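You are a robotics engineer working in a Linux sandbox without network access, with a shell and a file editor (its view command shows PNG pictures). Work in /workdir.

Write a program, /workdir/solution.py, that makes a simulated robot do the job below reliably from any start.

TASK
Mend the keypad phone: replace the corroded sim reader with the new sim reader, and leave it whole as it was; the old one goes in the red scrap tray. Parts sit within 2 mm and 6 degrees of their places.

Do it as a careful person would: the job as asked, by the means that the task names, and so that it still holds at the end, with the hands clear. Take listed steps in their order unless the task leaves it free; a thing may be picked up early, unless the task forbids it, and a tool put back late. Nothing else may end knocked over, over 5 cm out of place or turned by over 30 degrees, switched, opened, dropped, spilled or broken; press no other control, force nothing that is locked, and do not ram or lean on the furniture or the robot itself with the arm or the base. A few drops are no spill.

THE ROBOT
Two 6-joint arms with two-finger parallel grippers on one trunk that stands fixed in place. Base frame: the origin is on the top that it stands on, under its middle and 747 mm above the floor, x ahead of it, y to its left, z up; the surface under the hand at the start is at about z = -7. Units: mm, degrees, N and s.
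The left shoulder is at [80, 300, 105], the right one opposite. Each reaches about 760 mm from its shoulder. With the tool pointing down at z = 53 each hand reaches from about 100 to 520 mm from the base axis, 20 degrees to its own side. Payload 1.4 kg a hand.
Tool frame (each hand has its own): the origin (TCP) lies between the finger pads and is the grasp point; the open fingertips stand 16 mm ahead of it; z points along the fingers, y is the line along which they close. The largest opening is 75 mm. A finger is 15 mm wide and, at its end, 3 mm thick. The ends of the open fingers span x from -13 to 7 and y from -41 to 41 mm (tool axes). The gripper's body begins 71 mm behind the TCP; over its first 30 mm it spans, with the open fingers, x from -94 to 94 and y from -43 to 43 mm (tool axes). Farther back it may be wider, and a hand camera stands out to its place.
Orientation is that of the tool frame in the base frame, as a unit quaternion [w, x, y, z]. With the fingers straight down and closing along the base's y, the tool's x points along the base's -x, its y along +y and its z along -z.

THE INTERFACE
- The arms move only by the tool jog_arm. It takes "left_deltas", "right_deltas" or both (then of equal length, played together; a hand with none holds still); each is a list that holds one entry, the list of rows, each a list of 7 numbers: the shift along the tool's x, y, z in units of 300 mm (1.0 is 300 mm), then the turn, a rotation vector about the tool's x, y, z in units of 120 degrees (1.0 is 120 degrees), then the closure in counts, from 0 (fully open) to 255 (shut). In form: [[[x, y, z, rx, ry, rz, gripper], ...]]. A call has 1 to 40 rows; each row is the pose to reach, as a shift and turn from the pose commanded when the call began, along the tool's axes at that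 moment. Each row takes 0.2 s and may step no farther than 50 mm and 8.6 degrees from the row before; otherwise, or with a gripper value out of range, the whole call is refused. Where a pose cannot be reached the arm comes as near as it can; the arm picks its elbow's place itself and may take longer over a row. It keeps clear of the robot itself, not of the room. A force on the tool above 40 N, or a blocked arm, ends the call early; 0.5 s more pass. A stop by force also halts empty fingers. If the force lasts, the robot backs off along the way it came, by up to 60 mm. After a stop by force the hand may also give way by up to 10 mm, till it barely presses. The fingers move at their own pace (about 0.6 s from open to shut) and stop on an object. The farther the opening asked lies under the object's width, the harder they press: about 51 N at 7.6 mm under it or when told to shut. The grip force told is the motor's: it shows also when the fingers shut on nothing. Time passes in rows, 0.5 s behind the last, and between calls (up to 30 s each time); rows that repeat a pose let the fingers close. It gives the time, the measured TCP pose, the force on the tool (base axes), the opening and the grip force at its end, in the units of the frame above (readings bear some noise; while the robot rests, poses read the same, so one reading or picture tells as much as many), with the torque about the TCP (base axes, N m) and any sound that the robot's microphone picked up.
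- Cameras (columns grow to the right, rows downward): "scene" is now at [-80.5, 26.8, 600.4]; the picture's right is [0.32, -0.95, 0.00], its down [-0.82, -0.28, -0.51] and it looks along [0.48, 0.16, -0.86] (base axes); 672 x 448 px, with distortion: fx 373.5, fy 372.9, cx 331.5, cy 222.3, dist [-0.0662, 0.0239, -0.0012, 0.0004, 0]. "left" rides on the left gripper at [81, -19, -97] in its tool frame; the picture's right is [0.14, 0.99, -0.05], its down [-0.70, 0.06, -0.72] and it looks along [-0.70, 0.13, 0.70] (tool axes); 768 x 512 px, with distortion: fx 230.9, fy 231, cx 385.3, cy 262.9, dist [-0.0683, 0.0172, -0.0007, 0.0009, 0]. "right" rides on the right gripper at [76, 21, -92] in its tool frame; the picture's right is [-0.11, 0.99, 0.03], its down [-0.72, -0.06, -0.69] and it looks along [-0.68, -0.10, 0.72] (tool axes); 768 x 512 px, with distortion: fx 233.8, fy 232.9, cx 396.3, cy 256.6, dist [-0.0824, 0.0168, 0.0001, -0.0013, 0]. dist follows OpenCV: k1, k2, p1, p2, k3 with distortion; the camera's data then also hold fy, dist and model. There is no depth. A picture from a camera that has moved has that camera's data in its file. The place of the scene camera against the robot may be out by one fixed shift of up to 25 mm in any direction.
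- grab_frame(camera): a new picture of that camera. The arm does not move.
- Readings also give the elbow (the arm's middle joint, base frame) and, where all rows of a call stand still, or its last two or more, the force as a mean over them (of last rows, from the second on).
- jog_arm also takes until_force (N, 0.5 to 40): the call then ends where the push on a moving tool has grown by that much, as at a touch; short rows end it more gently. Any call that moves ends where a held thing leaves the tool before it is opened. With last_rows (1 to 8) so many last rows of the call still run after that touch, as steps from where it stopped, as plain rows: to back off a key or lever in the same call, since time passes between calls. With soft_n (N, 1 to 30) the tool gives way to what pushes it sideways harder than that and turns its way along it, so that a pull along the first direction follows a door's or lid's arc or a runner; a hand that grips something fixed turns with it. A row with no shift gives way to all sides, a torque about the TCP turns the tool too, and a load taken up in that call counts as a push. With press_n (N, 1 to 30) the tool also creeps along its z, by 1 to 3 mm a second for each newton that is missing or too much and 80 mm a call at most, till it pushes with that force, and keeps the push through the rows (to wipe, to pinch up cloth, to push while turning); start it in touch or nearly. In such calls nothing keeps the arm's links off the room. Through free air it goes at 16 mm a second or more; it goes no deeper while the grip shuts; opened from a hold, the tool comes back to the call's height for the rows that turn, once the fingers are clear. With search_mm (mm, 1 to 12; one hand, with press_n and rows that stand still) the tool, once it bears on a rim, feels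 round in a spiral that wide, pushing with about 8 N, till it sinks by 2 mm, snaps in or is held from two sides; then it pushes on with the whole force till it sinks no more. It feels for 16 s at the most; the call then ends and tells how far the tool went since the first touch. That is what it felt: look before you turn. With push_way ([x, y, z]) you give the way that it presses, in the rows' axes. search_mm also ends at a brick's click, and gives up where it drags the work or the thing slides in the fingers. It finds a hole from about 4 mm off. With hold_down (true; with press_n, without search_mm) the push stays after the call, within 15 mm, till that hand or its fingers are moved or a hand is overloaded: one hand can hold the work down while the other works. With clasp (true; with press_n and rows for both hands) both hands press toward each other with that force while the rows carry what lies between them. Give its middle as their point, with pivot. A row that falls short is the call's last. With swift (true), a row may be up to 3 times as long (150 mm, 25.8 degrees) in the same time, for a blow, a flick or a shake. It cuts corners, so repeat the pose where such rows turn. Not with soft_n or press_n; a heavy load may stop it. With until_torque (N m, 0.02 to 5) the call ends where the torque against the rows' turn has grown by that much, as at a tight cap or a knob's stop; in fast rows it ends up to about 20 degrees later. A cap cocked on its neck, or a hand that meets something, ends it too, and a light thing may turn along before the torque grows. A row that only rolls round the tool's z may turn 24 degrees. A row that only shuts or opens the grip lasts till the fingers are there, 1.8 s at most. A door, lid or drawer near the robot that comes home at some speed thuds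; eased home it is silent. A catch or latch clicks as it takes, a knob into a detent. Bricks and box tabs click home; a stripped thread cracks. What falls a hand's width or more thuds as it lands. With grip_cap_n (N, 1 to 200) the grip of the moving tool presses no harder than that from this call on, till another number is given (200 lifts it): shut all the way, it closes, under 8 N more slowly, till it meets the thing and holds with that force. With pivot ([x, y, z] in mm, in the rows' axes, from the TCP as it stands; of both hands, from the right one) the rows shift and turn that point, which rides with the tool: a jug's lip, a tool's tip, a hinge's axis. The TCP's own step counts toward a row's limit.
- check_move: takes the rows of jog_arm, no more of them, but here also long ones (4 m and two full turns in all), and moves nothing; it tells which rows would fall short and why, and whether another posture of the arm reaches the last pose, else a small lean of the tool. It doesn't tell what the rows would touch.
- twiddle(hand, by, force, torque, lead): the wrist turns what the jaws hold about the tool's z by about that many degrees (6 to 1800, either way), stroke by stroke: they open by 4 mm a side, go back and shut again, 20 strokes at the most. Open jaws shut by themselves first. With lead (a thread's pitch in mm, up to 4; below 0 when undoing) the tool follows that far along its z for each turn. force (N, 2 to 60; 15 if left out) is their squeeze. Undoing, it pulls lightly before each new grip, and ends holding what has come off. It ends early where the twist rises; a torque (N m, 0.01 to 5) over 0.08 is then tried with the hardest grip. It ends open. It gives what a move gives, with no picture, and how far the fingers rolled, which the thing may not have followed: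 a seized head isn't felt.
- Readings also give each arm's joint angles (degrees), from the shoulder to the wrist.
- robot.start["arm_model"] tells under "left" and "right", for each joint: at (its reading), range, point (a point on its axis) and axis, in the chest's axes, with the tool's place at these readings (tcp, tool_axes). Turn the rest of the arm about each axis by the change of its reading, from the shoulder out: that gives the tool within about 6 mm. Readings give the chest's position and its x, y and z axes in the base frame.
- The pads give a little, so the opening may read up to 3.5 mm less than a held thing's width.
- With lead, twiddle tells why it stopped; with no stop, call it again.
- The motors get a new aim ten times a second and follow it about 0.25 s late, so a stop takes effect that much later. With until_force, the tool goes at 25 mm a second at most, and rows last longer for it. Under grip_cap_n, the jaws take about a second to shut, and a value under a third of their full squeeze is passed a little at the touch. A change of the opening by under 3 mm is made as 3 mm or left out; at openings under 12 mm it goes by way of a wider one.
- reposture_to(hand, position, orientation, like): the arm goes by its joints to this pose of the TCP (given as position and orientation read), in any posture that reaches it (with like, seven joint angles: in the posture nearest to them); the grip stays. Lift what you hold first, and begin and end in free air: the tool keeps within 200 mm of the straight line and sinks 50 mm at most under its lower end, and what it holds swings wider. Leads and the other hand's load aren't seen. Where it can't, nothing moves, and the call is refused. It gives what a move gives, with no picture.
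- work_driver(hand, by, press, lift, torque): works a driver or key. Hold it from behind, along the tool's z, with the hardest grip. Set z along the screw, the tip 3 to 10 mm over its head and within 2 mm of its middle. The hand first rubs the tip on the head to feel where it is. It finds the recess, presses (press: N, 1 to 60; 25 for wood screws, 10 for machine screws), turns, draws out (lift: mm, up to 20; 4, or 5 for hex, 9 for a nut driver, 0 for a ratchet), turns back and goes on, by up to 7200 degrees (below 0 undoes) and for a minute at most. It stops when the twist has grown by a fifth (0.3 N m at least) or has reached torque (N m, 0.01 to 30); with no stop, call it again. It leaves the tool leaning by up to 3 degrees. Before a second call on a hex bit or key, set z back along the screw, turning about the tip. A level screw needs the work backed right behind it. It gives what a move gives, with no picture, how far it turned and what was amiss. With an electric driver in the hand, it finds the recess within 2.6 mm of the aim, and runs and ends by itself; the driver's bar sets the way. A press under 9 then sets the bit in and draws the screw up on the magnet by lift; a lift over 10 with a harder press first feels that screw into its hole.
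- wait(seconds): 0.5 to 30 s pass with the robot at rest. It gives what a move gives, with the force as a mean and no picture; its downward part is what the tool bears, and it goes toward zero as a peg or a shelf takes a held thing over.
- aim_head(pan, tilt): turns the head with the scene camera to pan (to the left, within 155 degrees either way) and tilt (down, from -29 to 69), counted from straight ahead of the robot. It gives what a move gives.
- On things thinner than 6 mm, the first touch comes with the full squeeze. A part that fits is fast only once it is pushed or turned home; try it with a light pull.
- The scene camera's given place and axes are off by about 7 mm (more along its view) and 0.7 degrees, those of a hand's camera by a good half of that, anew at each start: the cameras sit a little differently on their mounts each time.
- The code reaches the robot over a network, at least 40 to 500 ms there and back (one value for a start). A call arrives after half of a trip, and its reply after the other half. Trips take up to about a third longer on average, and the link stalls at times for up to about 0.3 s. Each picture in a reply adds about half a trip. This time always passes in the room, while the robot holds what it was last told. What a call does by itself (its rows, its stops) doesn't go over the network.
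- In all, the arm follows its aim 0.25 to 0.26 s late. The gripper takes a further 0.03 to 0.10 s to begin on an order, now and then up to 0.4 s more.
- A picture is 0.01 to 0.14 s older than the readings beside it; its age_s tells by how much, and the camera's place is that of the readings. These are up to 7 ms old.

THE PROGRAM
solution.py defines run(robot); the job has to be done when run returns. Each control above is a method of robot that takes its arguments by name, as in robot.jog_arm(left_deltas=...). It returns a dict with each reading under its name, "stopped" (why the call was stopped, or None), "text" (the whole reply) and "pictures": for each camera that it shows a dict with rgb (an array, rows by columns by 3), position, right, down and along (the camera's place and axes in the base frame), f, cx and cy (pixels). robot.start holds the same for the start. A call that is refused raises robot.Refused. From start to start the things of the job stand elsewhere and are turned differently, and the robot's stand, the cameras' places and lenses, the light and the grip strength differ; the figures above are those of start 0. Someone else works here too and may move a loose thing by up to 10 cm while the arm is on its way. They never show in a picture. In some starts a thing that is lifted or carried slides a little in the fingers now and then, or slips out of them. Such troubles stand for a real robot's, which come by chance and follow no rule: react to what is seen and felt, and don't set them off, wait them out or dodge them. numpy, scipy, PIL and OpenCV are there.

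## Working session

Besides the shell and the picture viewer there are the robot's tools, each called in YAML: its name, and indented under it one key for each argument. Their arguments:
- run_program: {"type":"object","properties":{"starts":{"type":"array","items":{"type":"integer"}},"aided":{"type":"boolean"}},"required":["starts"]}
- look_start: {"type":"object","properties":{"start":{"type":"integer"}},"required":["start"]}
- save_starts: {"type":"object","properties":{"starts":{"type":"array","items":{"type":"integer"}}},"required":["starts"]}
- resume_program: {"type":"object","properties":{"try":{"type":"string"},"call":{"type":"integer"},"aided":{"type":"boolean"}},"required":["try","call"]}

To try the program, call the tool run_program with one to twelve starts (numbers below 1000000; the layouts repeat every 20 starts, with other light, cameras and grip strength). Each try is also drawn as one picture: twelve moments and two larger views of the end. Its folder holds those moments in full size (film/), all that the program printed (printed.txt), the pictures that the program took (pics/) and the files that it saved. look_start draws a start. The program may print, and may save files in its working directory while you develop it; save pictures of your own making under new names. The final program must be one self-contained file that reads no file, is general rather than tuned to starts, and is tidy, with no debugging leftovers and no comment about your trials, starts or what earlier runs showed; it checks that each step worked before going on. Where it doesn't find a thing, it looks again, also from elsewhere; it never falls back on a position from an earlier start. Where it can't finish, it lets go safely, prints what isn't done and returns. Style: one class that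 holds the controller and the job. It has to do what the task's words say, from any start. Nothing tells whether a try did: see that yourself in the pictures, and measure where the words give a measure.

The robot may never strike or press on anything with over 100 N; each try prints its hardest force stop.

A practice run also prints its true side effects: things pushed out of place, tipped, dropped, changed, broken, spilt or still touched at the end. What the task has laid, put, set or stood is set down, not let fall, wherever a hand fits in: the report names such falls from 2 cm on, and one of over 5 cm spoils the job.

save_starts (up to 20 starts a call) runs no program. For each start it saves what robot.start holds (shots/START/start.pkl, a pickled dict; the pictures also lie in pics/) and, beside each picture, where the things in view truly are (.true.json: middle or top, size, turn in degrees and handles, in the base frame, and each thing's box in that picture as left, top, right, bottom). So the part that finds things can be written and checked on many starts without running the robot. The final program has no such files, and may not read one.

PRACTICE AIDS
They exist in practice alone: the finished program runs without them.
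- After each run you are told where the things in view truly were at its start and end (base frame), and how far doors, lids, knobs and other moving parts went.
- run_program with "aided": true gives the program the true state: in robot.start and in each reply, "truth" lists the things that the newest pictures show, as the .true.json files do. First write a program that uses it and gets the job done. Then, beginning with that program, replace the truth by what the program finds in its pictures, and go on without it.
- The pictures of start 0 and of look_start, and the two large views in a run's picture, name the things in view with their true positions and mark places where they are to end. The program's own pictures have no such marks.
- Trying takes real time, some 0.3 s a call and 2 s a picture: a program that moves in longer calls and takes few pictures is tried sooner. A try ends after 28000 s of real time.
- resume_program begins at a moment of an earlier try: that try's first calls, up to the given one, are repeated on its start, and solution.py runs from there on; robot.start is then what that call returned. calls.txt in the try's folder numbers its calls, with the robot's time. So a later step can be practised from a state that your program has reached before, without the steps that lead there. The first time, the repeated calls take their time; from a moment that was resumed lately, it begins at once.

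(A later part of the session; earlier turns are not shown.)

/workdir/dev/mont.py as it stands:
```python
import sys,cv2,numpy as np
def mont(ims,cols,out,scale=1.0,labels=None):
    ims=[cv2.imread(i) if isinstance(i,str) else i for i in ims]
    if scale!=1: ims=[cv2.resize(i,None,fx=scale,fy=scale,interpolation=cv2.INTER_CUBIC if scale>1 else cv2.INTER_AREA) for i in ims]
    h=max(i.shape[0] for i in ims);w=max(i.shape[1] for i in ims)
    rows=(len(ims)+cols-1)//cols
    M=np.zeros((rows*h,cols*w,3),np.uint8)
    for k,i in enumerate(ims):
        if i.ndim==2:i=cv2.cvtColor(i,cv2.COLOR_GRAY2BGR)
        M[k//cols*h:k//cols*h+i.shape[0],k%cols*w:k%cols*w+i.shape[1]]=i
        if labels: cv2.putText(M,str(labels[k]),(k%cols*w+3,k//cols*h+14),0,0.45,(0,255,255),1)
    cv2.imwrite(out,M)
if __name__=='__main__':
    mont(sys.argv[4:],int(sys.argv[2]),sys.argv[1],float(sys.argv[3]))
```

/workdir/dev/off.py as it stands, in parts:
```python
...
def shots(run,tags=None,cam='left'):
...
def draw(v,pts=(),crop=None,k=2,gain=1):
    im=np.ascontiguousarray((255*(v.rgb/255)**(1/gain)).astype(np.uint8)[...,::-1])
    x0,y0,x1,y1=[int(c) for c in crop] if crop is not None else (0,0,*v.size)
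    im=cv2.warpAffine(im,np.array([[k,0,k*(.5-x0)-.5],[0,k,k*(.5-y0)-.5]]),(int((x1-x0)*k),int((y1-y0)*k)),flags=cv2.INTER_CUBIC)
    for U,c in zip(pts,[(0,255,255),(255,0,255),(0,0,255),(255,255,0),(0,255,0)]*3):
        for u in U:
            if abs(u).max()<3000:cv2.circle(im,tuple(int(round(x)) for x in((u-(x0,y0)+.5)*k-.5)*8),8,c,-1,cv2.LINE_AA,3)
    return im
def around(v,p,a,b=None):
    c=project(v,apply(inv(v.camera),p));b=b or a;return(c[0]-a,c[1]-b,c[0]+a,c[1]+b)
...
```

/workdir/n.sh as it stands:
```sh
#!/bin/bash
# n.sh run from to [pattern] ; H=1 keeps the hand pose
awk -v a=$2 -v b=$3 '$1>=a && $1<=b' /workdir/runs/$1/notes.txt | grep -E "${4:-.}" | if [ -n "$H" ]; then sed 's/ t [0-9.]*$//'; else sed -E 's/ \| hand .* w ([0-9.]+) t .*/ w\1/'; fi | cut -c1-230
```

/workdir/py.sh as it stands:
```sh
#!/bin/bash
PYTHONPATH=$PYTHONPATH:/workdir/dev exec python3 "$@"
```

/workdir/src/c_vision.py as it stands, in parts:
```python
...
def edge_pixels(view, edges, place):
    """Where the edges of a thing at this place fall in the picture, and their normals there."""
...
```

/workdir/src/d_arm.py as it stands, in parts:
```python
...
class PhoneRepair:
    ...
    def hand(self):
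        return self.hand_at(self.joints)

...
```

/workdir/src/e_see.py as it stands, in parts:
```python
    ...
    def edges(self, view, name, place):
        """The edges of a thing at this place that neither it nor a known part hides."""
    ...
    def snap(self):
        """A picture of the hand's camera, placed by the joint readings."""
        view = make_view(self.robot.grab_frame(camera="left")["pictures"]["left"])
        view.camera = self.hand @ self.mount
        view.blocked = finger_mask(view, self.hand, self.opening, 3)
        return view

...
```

```bash
cd /workdir && H=1 ./n.sh 010_start0 226 302 | grep -v 'press ' ; cat > dev/pics.py <<'E'
"""pics.py run i,j,k [half-size mm] : crops round the fingertips with the expected edges"""
from off import *
ims=[];lab=[];a=sys.argv[1:];size=float(a.pop()) if len(a)%2 else 45
for run,idx in zip(a[::2],a[1::2]):
    idx=range(*map(int,idx.split('-'))) if '-' in idx else [int(x) for x in idx.split(',')]
    for j in shots(run,idx):
        v=j.snap();pts=[]
        if os.environ.get('E'):
            if j.held:j.places[j.held]=j.hand@j.in_hand
            pts=[edge_pixels(v,j.edges(v,n,p),p)[0] for n,p in [('phone',np.eye(4)),*j.places.items()]]
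        h=v.focal[0]*size/135
        ims.append(draw(v,pts,crop=around(v,j.hand[:3,3]-(0,0,5),h),k=190/h,gain=1.3) if size else draw(v,pts,k=.62,gain=1.2));lab.append(f'{run[9:]}:{j.i} {j.tag}')
mont(ims,min(len(ims),5 if size else 4),'/workdir/v/a.png',labels=lab)
E
./py.sh dev/pics.py 010_start0 226-303 35
```

```text
226 see new reader 0.91 0.91 [-31.93 133.91 13.97 0.34 -1.14 18.13] [1.16 1.15 0.26 0.41 -0.24 -0.26] | hand [-33.92 132.34 28.36 0.07 -0.04 17.85] F [-0.8, 0.5, -0.2] w 31.90
232 top new reader 3.21 [0.83 -0.98 3.21 -0.47 0.97 -0.18] | hand [-30.90 133.20 17.19 -0.28 -0.25 17.95] F [-3.2, 1.4, 2.4] w 5.60
237 servo [0.10 -0.07 -0.05 0.06 0.29 -0.17] | hand [-31.83 133.84 15.23 0.11 0.27 17.96] F [0.8, 0.0, -1.7] w 30.50
238 grip new reader 18.45 1.90 | hand [-31.86 133.85 15.23 0.11 0.28 17.96] F [-0.6, 0.7, -0.3] w 17.90
239 held 0.98 [0.31 0.68 -1.99 -0.15 -3.75 -0.85] | hand [-31.86 133.85 15.23 0.11 0.28 17.96] F [-0.6, 0.7, -0.3] w 17.90
241 held 0.97 [1.06 0.86 -3.00 -0.66 -5.02 -1.26] | hand [-30.95 133.23 52.69 0.07 0.15 17.95] F [-0.6, 1.0, -0.8] w 17.90
244 held 0.99 [1.82 1.07 -4.06 -0.99 -6.43 -1.80] | hand [-11.75 -0.99 44.88 0.51 4.17 1.39] F [-0.7, 0.8, 0.0] w 17.90
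244 phone 0.93 [-0.15 -1.19 -0.36 -0.05 -0.02 0.01] | hand [-11.90 -2.17 44.52 0.46 4.16 1.39] F [-0.7, 0.8, 0.0] w 17.90
247 held 0.95 [2.53 1.27 -5.07 -1.57 -7.25 -2.03] | hand [-14.20 -1.50 38.90 0.61 6.12 1.89] F [-4.3, 2.8, -1.6] w 17.90
247 phone 0.94 [1.23 0.56 -0.06 -0.15 -0.19 0.01] | hand [-12.97 -0.94 38.85 0.46 5.93 1.89] F [-4.3, 2.8, -1.6] w 17.90
254 held 0.99 [3.06 1.40 -5.80 -1.91 -8.13 -2.19] | hand [-14.81 -1.70 38.90 1.45 7.81 2.21] F [-0.9, 0.7, -0.6] w 17.90
254 phone 0.94 [0.31 -0.03 -0.19 0.03 -0.05 0.01] | hand [-14.50 -1.74 38.71 1.49 7.76 2.22] F [-0.9, 0.7, -0.6] w 17.90
261 held 0.99 [3.46 1.52 -6.36 -2.21 -8.74 -2.27] | hand [-15.04 -1.71 38.92 1.45 7.91 2.13] F [0.2, 0.0, -0.4] w 17.90
261 phone 0.92 [-0.15 -0.07 0.01 -0.07 0.05 0.01] | hand [-15.19 -1.78 38.93 1.38 7.96 2.13] F [0.2, 0.0, -0.4] w 17.90
268 held 0.99 [3.71 1.57 -6.70 -2.41 -9.15 -2.27] | hand [-15.19 -2.48 41.08 1.92 8.80 2.19] F [-0.9, 0.8, 0.7] w 17.90
268 phone 0.93 [0.09 0.10 0.05 -0.01 -0.02 -0.06] | hand [-15.10 -2.38 41.13 1.91 8.78 2.13] F [-0.9, 0.8, 0.7] w 17.90
268 servo [0.21 -0.07 -0.19 -0.23 -0.08 -0.11] | hand [-15.10 -2.38 41.13 1.91 8.78 2.13] F [-0.9, 0.8, 0.7] w 17.90
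268 entry new reader [0.59 -0.46 3.61 -0.50 -0.38 -0.11] | hand [-15.10 -2.38 41.13 1.91 8.78 2.13] F [-0.9, 0.8, 0.7] w 17.90
273 held 0.99 [3.87 1.61 -6.91 -2.51 -9.62 -2.26] | hand [-17.40 -0.16 29.55 3.50 10.55 2.15] F [-1.6, 0.3, 1.1] w 17.90
273 phone 0.78 [-0.02 -0.27 0.33 -0.01 -0.01 0.03] | hand [-17.42 -0.43 29.88 3.49 10.54 2.18] F [-1.6, 0.3, 1.1] w 17.90
273 sunk new reader [-1.83 1.74 -7.88 0.95 0.94 -0.13] | hand [-17.42 -0.43 29.88 3.49 10.54 2.18] F [-1.6, 0.3, 1.1] w 17.90
281 held 0.99 [4.10 1.77 -6.81 -3.38 -10.43 -2.01] | hand [-17.89 0.81 26.42 4.43 11.31 2.22] F [0.9, 1.5, 5.9] w 17.90
281 phone 0.86 [-0.21 -0.65 0.98 -0.19 0.08 0.09] | hand [-18.11 0.16 27.40 4.23 11.40 2.29] F [0.9, 1.5, 5.9] w 17.90
281 pressed new reader False [-2.40 2.59 -10.32 0.86 0.98 0.23] | hand [-18.11 0.16 27.40 4.23 11.40 2.29] F [0.9, 1.5, 5.9] w 17.90
284 phone 0.85 [1.42 1.27 -1.14 0.23 -0.18 0.17] | hand [-18.63 6.16 36.76 5.89 11.93 2.36] F [2.5, -1.3, -1.0] w 31.90
284 see new reader 0.95 0.95 [-16.86 2.04 21.02 1.97 1.61 2.56] [-1.35 -0.55 0.95 1.13 0.62 2.32] | hand [-18.63 6.16 36.76 5.89 11.93 2.36] F [2.5, -1.3, -1.0] w 31.90
299 on top False | hand [-13.64 -0.12 28.99 0.57 0.67 -0.21] F [-2.3, 2.1, 7.0] w 3.40
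302 phone 0.90 [-2.14 0.18 0.35 0.19 0.27 -0.20] | hand [-15.98 -0.79 39.45 0.90 1.37 -0.41] F [-0.9, 0.2, 0.1] w 32.50
302 see new reader 0.93 0.93 [-17.54 0.93 25.09 1.88 5.41 2.86] [-0.68 -1.11 4.07 -0.17 3.78 0.37] | hand [-15.98 -0.79 39.45 0.90 1.37 -0.41] F [-0.9, 0.2, 0.1] w 32.50
```

View /workdir/v/a.png

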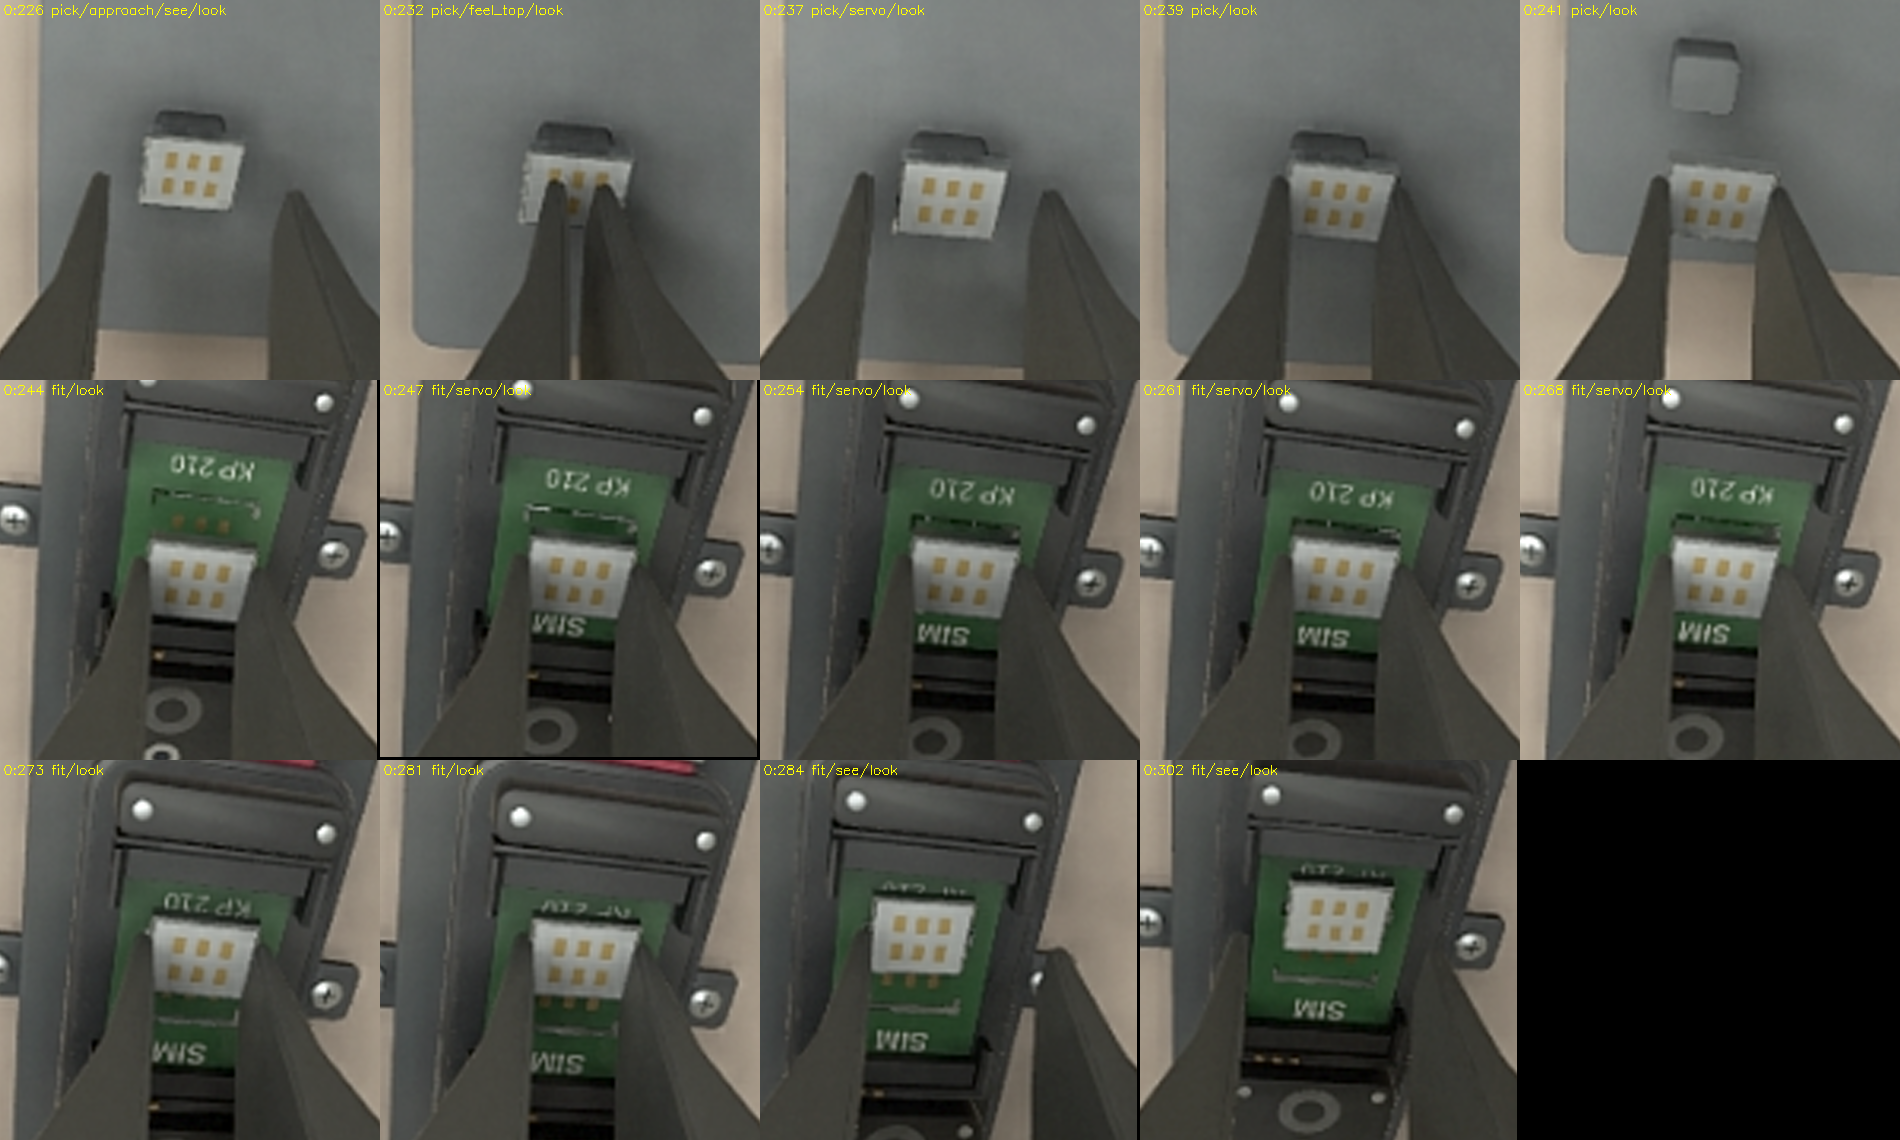

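```bash
cd /workdir && ls && wc -l src/* && cat src/a_geom.py src/b_shapes.py
```

```text
build.sh
dev
n.sh
pics
py.sh
runs
shots
solution.py
src
start0
v
   73 src/a_geom.py
  108 src/b_shapes.py
  238 src/c_vision.py
  258 src/d_arm.py
  208 src/e_see.py
  217 src/f_job.py
 1102 total
"""Replace the corroded sim reader of a keypad phone.

One arm takes off the cover and the battery, lays the old reader in the scrap tray, and fits the new
reader, the battery and the cover. Outlines of the parts are fitted to the hand camera's pictures to
steer the fingers and to check each step. Units: mm, degrees, N. Poses are 4 x 4 matrices.
"""
from collections import namedtuple
from itertools import product
from types import SimpleNamespace

import cv2
import numpy as np
from scipy.ndimage import gaussian_filter1d
from scipy.optimize import least_squares
from scipy.spatial.transform import Rotation

inv, norm = np.linalg.inv, np.linalg.norm


# ---------------------------------------------------------------- geometry

def frame(axes, origin):
    matrix = np.eye(4)
    matrix[:3, :3], matrix[:3, 3] = axes, origin
    return matrix


def pose(x=0.0, y=0.0, z=0.0, rx=0.0, ry=0.0, rz=0.0):
    """The pose with this shift and rotation vector."""
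    return frame(cv2.Rodrigues(np.radians([rx, ry, rz]))[0], (x, y, z))


def numbers(matrix):
    """The shift and rotation vector of a pose."""
    return np.r_[matrix[:3, 3], Rotation.from_matrix(matrix[:3, :3]).as_rotvec(degrees=True)]


def gap(start, goal):
    """The shift and turn from one pose to another, in the outer frame's axes."""
    return numbers(frame(goal[:3, :3] @ start[:3, :3].T, goal[:3, 3] - start[:3, 3]))


def moved(matrix, step):
    """A pose shifted and turned about its own origin, in the outer frame's axes."""
    return frame(pose(*step)[:3, :3] @ matrix[:3, :3], matrix[:3, 3] + step[:3])


def raised(matrix, height):
    return pose(z=height) @ matrix


def apply(matrix, points):
    return np.asarray(points, float) @ matrix[:3, :3].T + matrix[:3, 3]


def heading(matrix):
    return np.degrees(np.arctan2(matrix[1, 0], matrix[0, 0]))


def tilt(matrix):
    return np.degrees(np.arccos(np.clip(matrix[2, 2], -1, 1)))


def unit(vectors):
    return vectors / (norm(vectors, axis=-1, keepdims=True) + 1e-12)


def span(reach, step):
    """Steps from -reach to reach, zero among them."""
    count = int(np.ceil(reach / step))
    return np.arange(-count, count + 1) * float(step)


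# ---------------------------------------------------------------- shapes

# A shape is a list of upright slabs with rounded corners: middle, half length, half width, corner
# radius, foot, top, and the shade that sets it off from what is round it (None: it only hides
# others). x runs along the phone toward its lens. Sizes are nominal; their scale is measured.
Slab = namedtuple("Slab", "x y half_x half_y radius foot top shade")


def patch(x, y, half_x, half_y, z, shade):
    return Slab(x, y, half_x, half_y, 0.2, z, z, shade)


def disc(x, y, radius, z, shade):
    return Slab(x, y, radius, radius, radius, z, z, shade)


def contacts(x, z):
    return [patch(x + a, b, 1.5, 1.0, z, "gold") for a in (-2.9, 2.9) for b in (-4.84, 0, 4.84)]


# The phone's origin is on the table under its middle. A part's origin is the middle of its top,
# and its first slab is its body.
SHAPES = {
    "phone": [Slab(0, 0, 85.1, 33.8, 6, 0, 7.7, "dark"), Slab(0, 0, 7.9, 47.5, 2, 0, 1.8, "dark"),
              Slab(0, 0, 66, 16, 1, 8, 25, None), Slab(-74, 0, 11, 6, 1, 10, 23, None),
              Slab(0, 0, 55, 24, 9, 8, 26.2, None), Slab(34, 0, 16, 20, 4, 26, 35.5, None),
              Slab(-46, 0, 5, 19, 4, 26, 35.5, None),
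              *(disc(0, y, 3.6, 3.6, "light") for y in (-39.8, 39.8)),
              *(disc(x, y, 1.35, 36.7, "light") for x in (-46.95, 21.4, 44.6) for y in (-15.5, 15.5)),
              disc(42.7, 0, 4.3, 36.75, "light"), disc(42.7, 0, 2.35, 36.8, "dark"),
              disc(27.2, 0, 7.2, 36.7, "light"), *contacts(-13.5, 27.5)],
    "cover": [Slab(0, 0, 55.2, 24.1, 9, -11.65, 0, "teal"), disc(43.3, 0, 4.6, 0, "red")],
    "battery": [Slab(0, 0, 25.7, 16.3, 0.6, -4.9, 0, None), patch(0, 0, 25.7, 16.3, 0, "pale"),
                patch(21.1, 0, 4.3, 15.7, 0.2, "blue")],
    "old reader": [Slab(0, 0, 8, 9.5, 0.3, -3.9, 0, None), patch(0, 0, 7.6, 9.1, 0, "pale")],
    "new reader": [Slab(0, 0, 8, 9.5, 0.3, -3.9, 0, None), patch(0, 0, 7.6, 9.1, 0, "pale"), *contacts(0, 0.1)],
}
SHAPES["closed phone"] = SHAPES["phone"][:4] + [Slab(0, 0, 53, 22, 9, 8, 26, None),
                                                Slab(0, 0, 55.2, 24.1, 9, 26.2, 37.85, "teal")]

# Where a part sits in the phone, how deep the fingers take it, how far it sinks from the rim of
# its seat, and whether it is the same when turned end for end.
Part = namedtuple("Part", "seat_x seat_z grip_depth pocket reversible")
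PARTS = {
    "cover": Part(0, 37.85, 7, 10.5, False),
    "battery": Part(-13.3, 36.65, 3.5, 3, False),
    "old reader": Part(-13.5, 31.3, 1.5, 1.8, True),
    "new reader": Part(-13.5, 31.3, 1.9, 1.8, True),
}

# The hand's frame: origin between the fingertips, x away from its camera, z up along the fingers.
TOOL_TO_HAND = pose(z=16, ry=180)
# Cross sections of a finger: height, least x, greatest x, thickness.
FINGER = [(0, -6.2, 5.2, 2.9), (20, -6.4, 23, 6.3), (45, -7, 55, 20), (76, -7, 75, 40)]
FULL_OPENING = 75.0
GRIP_FORCE = 30
CARRY_HEIGHT = 46
# Tolerances of the hand's pose, in x, y, z and about them.
ROUGH = (0.8, 0.8, 0.6, 1.0, 1.0, 1.0)
FINE = (0.6, 0.6, 0.25, 0.7, 0.9, 1.0)
ENTRY = (0.3, 0.3, 0.7, 0.8, 0.7, 0.5)
JOINTS = [0, 1, 3, 4, 5, 6]
JOINT_SLACK = np.array([0.5, 1.0, 0.9, 0.55, 0.6, 0.6])
JOINT_BACKLASH = np.array([0.18, 0.04, 0.04, 0.08, 0.04, 0.06])
JOINT_SCATTER = np.array([0.12, 0.14, 0.18, 0.11, 0.09, 0.13])
JOINT_STIFFNESS = np.array([80.0, 80.0, 80.0, 40.0, 15.0, 15.0])


def slab_distance(slab, points):
    """Signed distance from a slab's outline, seen from above."""
    corner = (np.abs(points[..., :2] - (slab.x, slab.y))
              - (slab.half_x - slab.radius, slab.half_y - slab.radius))
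    return norm(np.maximum(corner, 0), axis=-1) + np.minimum(corner.max(-1), 0) - slab.radius


def slab_outline(slab, eye):
    """Points of a slab's silhouette as seen from the eye, and their outward normals."""
    core = np.array([slab.half_x, slab.half_y]) - slab.radius
    spacing = np.clip(np.sqrt(slab.half_x * slab.half_y) / 9, 0.9, 3.0)

    def shares(length):
        count = int(round(length / spacing))
        return (np.arange(count) + 0.5) / max(count, 1)

    rim = [((2 * t - 1, s), (0, s)) for s in (-1, 1) for t in shares(2 * core[0])]
    rim += [((s, 2 * t - 1), (s, 0)) for s in (-1, 1) for t in shares(2 * core[1])]
    rim += [((sx, sy), (sx * np.cos(a), sy * np.sin(a))) for sx, sy in product((-1, 1), repeat=2)
            for a in shares(slab.radius * np.pi / 2) * np.pi / 2]
    places, normals = np.array(rim, float).transpose(1, 0, 2)
    points = (slab.x, slab.y) + places * core + slab.radius * normals
    facing = ((eye[:2] - points) * normals).sum(1) > 0
    return (np.c_[points, np.where(facing, slab.foot, slab.top)],
            np.c_[normals, np.zeros(len(normals))])


def hidden_by(slab, points, eye, margin):
    """Which points the slab hides from the eye."""
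    heights = np.linspace(slab.foot, slab.top, 4)[:, None]
    share = (heights - points[:, 2]) / (eye[2] - points[:, 2])
    crossings = points + (eye - points) * share[..., None]
    return ((share > 1e-3) & (slab_distance(slab, crossings) < margin)).any(0)


def finger_corners(opening, side, sections):
    return np.array([(x, side * (opening / 2 + y), z)
                     for z, back, front, thick in sections for x in (back, front) for y in (0, thick)])
```

```bash
cd /workdir && cat src/c_vision.py
```

```text
# ---------------------------------------------------------------- pictures

Edges = namedtuple("Edges", "points normals tangents shades")
SHADES = ["light", "dark", "teal", "red", "blue", "gold", "pale"]
LUMA = np.array([0.3, 0.59, 0.11], np.float32)


def make_view(picture):
    """A picture with its lens, its camera's pose and one layer for each shade."""
    rgb = np.asarray(picture["rgb"], np.float32)
    red, green, blue = np.log(rgb + 20).transpose(2, 0, 1)
    light = np.log(rgb @ LUMA + 20)
    layers = [light, -light, (green + blue) / 2 - red, red - green, blue - red, red - blue, 2 * blue - red]
    axes = Rotation.from_matrix(np.array([picture[k] for k in ("right", "down", "along")]).T)
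    return SimpleNamespace(
        rgb=rgb, linear=(rgb / 255) ** 2.2, size=np.array(rgb.shape[1::-1]),
        layers=np.array([cv2.GaussianBlur(layer, (0, 0), 0.7) for layer in layers]),
        focal=np.array([picture["f"], picture.get("fy", picture["f"])]),
        centre=np.array([picture["cx"], picture["cy"]]),
        dist=np.array(picture.get("dist", np.zeros(5)), float),
        camera=frame(axes.as_matrix(), picture["position"]), blocked=np.zeros(rgb.shape[:2], np.uint8))


def project(view, points):
    """Pixels of points that are given in the camera's frame."""
    depth = np.maximum(points[..., 2], 1.0)
    x, y = points[..., 0] / depth, points[..., 1] / depth
    k1, k2, p1, p2, k3 = view.dist
    r = np.minimum(x * x + y * y, 5.0)
    gain = 1 + r * (k1 + r * (k2 + r * k3))
    return view.centre + view.focal * np.stack([x * gain + 2 * p1 * x * y + p2 * (r + 2 * x * x),
                                                y * gain + p1 * (r + 2 * y * y) + 2 * p2 * x * y], -1)


def cells(view, pixels):
    """Row and column of the nearest pixels."""
    index = np.clip(np.rint(pixels), 0, view.size - 1).astype(int)
    return index[..., 1], index[..., 0]


def in_sight(view, pixels):
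    return ((pixels > 3) & (pixels < view.size - 4)).all(-1) & (view.blocked[cells(view, pixels)] == 0)


def sample(image, pixels):
    flat = pixels.reshape(len(pixels), -1, 2).astype(np.float32)
    values = cv2.remap(image, flat, None, cv2.INTER_CUBIC, borderMode=cv2.BORDER_REPLICATE)
    return values.reshape(pixels.shape[:-1] + image.shape[2:])


def subset(edges, chosen):
    return Edges(*(field[chosen] for field in edges))


def edge_pixels(view, edges, place):
    """Where the edges of a thing at this place fall in the picture, and their normals there."""
    to_camera = inv(view.camera) @ place
    pixels = project(view, apply(to_camera, edges.points))
    along = unit(project(view, apply(to_camera, edges.points + 0.2 * edges.tangents)) - pixels)
    outward = project(view, apply(to_camera, edges.points + 0.2 * edges.normals)) - pixels
    normals = along[:, ::-1] * (1, -1)
    return pixels, normals * np.sign((normals * outward).sum(1, keepdims=True))


def measure_edges(view, edges, place, reach):
    """Search across each expected edge: the pixels found, their normals and their weights."""
    pixels, normals = edge_pixels(view, edges, place)
    steps = span(reach + 3, 0.25)
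    strips = (pixels[:, None, None] + normals[:, None, None] * steps[:, None, None]
              + (normals[:, ::-1] * (1, -1))[:, None, None] * np.array([[-0.7], [0], [0.7]]))
    shade = np.zeros(strips.shape[:2])
    for index in np.unique(edges.shades):
        chosen = edges.shades == index
        shade[chosen] = sample(view.layers[index], strips[chosen]).mean(2)
    fall = -4 * gaussian_filter1d(shade, 1.5, axis=1, order=1) * (np.abs(steps) <= reach)
    rough = steps[(fall * (1 - 0.4 * np.abs(steps) / reach)).argmax(1)]
    change = gaussian_filter1d(sample(view.linear, strips).mean(2), 2, axis=1, order=1)
    slope = np.select([edges.shades[:, None] == 0, edges.shades[:, None] == 1],
                      [-change @ LUMA, change @ LUMA], norm(change, axis=2))
    peak = np.where(np.abs(steps - rough[:, None]) <= 1.5, slope, -1).argmax(1)
    before, top, after = (slope[np.arange(len(peak)), np.clip(peak + k, 0, len(steps) - 1)] for k in (-1, 0, 1))
    offset = steps[peak] + 0.25 * np.clip(0.5 * (before - after) / (before - 2 * top + after - 1e-12), -1, 1)
    valid = (top >= before) & (top >= after) & in_sight(view, pixels)
    return pixels + normals * offset[:, None], normals, valid * np.clip((fall.max(1) - 0.012) / 0.03, 0, 1)


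def fit_edges(view, edges, place, freedom, reaches=(4, 2.5, 1.5), prior=None):
    """Refine a thing's place from its edges. Freedom is the spread of the prior place in the thing's
    own axes; the edges of each shade may also bleed a little. Gives the place and the share of the
    edges that were found on it."""
    if len(edges.points) < 8:
        return place, 0.0
    prior = place if prior is None else prior
    firmness = 1 / np.r_[freedom, np.full(len(SHADES), 0.2)] ** 2
    members, bleed = np.eye(len(SHADES))[edges.shades], np.zeros(len(SHADES))
    to_camera = inv(view.camera)
    nudges = [pose(*step) for step in np.eye(6) * 0.01]
    for reach in reaches:
        found, normals, weights = measure_edges(view, edges, place, reach)

        def misses(trial):
            pixels = project(view, apply(to_camera @ trial, edges.points))
            return ((pixels - found) * normals).sum(1) + members @ bleed

        for width in (0.8, 0.5, 0.3, 0.25):
            miss = misses(place)
            slopes = np.vstack([[(misses(place @ nudge) - miss) / 0.01 for nudge in nudges], members.T])
            trust = 22 / reach ** 2 * weights / (1 + (miss / (width * reach)) ** 2) ** 2
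            pull = firmness * np.r_[numbers(inv(prior) @ place), bleed]
            step = np.linalg.solve((slopes * trust) @ slopes.T + np.diag(firmness), -(slopes * trust) @ miss - pull)
            place, bleed = place @ pose(*step[:6]), bleed + step[6:]
    return place, float(np.mean((weights > 0.2) & (np.abs(misses(place)) < 0.8)))


def search_edges(view, edges, place, shifts, turns=(0,), width=1.5):
    """The best of the shifted and turned places for a thing's edges, and its score."""
    best = (place, -1.0)
    if len(edges.points) < 8:
        return best
    for turn in turns:
        turned = place @ pose(rz=turn)
        normals = edge_pixels(view, edges, turned)[1] * width
        offsets = shifts @ (inv(view.camera) @ place)[:3, :3].T
        pixels = project(view, apply(inv(view.camera) @ turned, edges.points) + offsets[:, None])
        contrast = (view.layers[(edges.shades, *cells(view, pixels - normals))]
                    - view.layers[(edges.shades, *cells(view, pixels + normals))])
        scores = (np.tanh(contrast / 0.2) * in_sight(view, pixels)).mean(1)
        if scores.max() > best[1]:
            best = (place @ pose(*shifts[scores.argmax()], rz=turn), float(scores.max()))
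    return best


def level_shifts(reach, step):
    return np.array([(x, y, 0) for x, y in product(span(reach, step), repeat=2)])


def level_map(view, middle, reach, cell, height):
    """The pixels that show a square of a level plane; rows run along x, columns along y."""
    x, y = np.meshgrid(middle[0] + span(reach, cell), middle[1] + span(reach, cell), indexing="ij")
    return project(view, apply(inv(view.camera), np.dstack([x, y, np.full(x.shape, height)])))


def scan_level(view, slabs, middle, reach, cell, turns, count=3):
    """The level places round a point where the picture looks most like these slabs, with scores."""
    fields, outlines = {}, {}
    for slab in slabs:
        if slab.shade:
            key = (SHADES.index(slab.shade), middle[2] + (slab.foot + slab.top) / 2)
            outlines.setdefault(key, []).append(np.hstack(slab_outline(slab, np.zeros(3))))
    for shade, height in outlines:
        pixels = level_map(view, middle, reach, cell, height)
        fall = -np.array(np.gradient(cv2.GaussianBlur(sample(view.layers[shade], pixels), (0, 0), 0.6)))
        strength = norm(fall, axis=0)
        fields[shade, height] = fall * in_sight(view, pixels) / (cv2.dilate(strength, None) + 0.02)
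    best, best_turn = -1.0, 0.0
    for turn in turns:
        score, total = 0.0, 0
        for key, rims in outlines.items():
            points, normals = (apply(pose(rz=turn), half) for half in np.hsplit(np.vstack(rims), 2))
            index = np.rint(points[:, :2] / cell).astype(int)
            half = np.abs(index).max()
            for axis in (0, 1):
                kernel = np.zeros((2 * half + 1,) * 2, np.float32)
                np.add.at(kernel, tuple((index + half).T), normals[:, axis])
                score = score + cv2.filter2D(fields[key][axis], -1, kernel, borderType=cv2.BORDER_CONSTANT)
            total += len(points)
        best, best_turn = np.maximum(best, score / total), np.where(score / total > best, turn, best_turn)
    found, steps = [], span(reach, cell)
    for _ in range(count):
        row, column = np.unravel_index(best.argmax(), best.shape)
        found.append((float(best[row, column]), pose(middle[0] + steps[row], middle[1] + steps[column],
                                                     middle[2], rz=best_turn[row, column])))
        best[max(row - 12, 0):row + 13, max(column - 12, 0):column + 13] = -1
    return found


def table_colours(view, reach, cell, height):
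    """The log colours of a square of the table round the origin, and which cells are in sight."""
    pixels = level_map(view, (0, 0), reach, cell, height)
    colours = np.log(np.maximum(sample(cv2.GaussianBlur(view.rgb, (0, 0), 0.8), pixels), 0) + 20)
    return cv2.GaussianBlur(colours, (0, 0), 0.7), in_sight(view, pixels)


def table_room(view, reach=600, cell=3):
    """A function that tells how far points lie inside the bare part of the table."""
    colours, seen = table_colours(view, reach, cell, 0)
    smooth = seen & (norm(np.gradient(colours, axis=(0, 1)), axis=0).max(-1) < 0.035)
    _, labels, stats, _ = cv2.connectedComponentsWithStats(smooth.astype(np.uint8), connectivity=4)
    areas = np.r_[0, stats[1:, cv2.CC_STAT_AREA]] * cell ** 2
    tints = colours - colours.mean(-1, keepdims=True)
    near = norm(np.array(np.meshgrid(span(reach, cell), span(reach, cell))), axis=0) < 330
    alike = norm(tints - np.median(tints[smooth & near], axis=0), axis=-1) < 0.07
    room = cell * cv2.distanceTransform(((areas > 20000)[labels] & alike).astype(np.uint8), cv2.DIST_L2, 3)

    def room_at(points):
        index = np.clip(np.rint((points[..., :2] + reach) / cell), 0, len(room) - 1).astype(int)
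        return room[index[..., 0], index[..., 1]]

    return room_at


def find_tray(view, reach=450, cell=2):
    """The place of the red patch that is most like the tray, or None."""
    colours, seen = table_colours(view, reach, cell, 14)
    redness = colours[..., 0] - colours[..., 1]
    mask = (seen & (redness > max(np.median(redness[seen]), 0.1) + 0.25)).astype(np.uint8)
    found = []
    for outline in cv2.findContours(mask, cv2.RETR_EXTERNAL, cv2.CHAIN_APPROX_SIMPLE)[0]:
        (y, x), sides, _ = cv2.minAreaRect(outline)
        short, long = np.sort(sides) * cell
        if 65 < short < 140 and 95 < long < 175:
            found.append((cv2.contourArea(outline) / np.prod(sides), x * cell - reach, y * cell - reach))
    return pose(*max(found)[1:]) if found and max(found)[0] > 0.65 else None


def finger_edges(view, hand, opening):
    """The silhouette of the two fingertips."""
    rows = []
    for side in (-1, 1):
        corners = finger_corners(opening, side, FINGER[:2])
        pixels = project(view, apply(inv(view.camera) @ hand, corners))
        hull = corners[cv2.convexHull(pixels.astype(np.float32), returnPoints=False).ravel()]
        for a, b in zip(hull, np.roll(hull, -1, axis=0)):
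            if min(a[2], b[2]) == 0:
                for t in np.linspace(0.15, 0.85, 10) if norm(a - b) > 5 else np.linspace(0.35, 0.65, 5):
                    point = a + t * (b - a)
                    rows.append((point, unit(point - corners.mean(0)), unit(b - a), SHADES.index("dark")))
    return Edges(*map(np.array, zip(*rows)))


def finger_mask(view, hand, opening, margin):
    mask = np.zeros_like(view.blocked)
    for side, index in product((-1, 1), range(len(FINGER) - 1)):
        corners = apply(inv(view.camera) @ hand, finger_corners(opening, side, FINGER[index:index + 2]))
        cv2.fillConvexPoly(mask, cv2.convexHull(np.rint(project(view, corners)).astype(np.int32)), 1)
    return cv2.dilate(mask, cv2.getStructuringElement(cv2.MORPH_ELLIPSE, (2 * margin + 1,) * 2))
```

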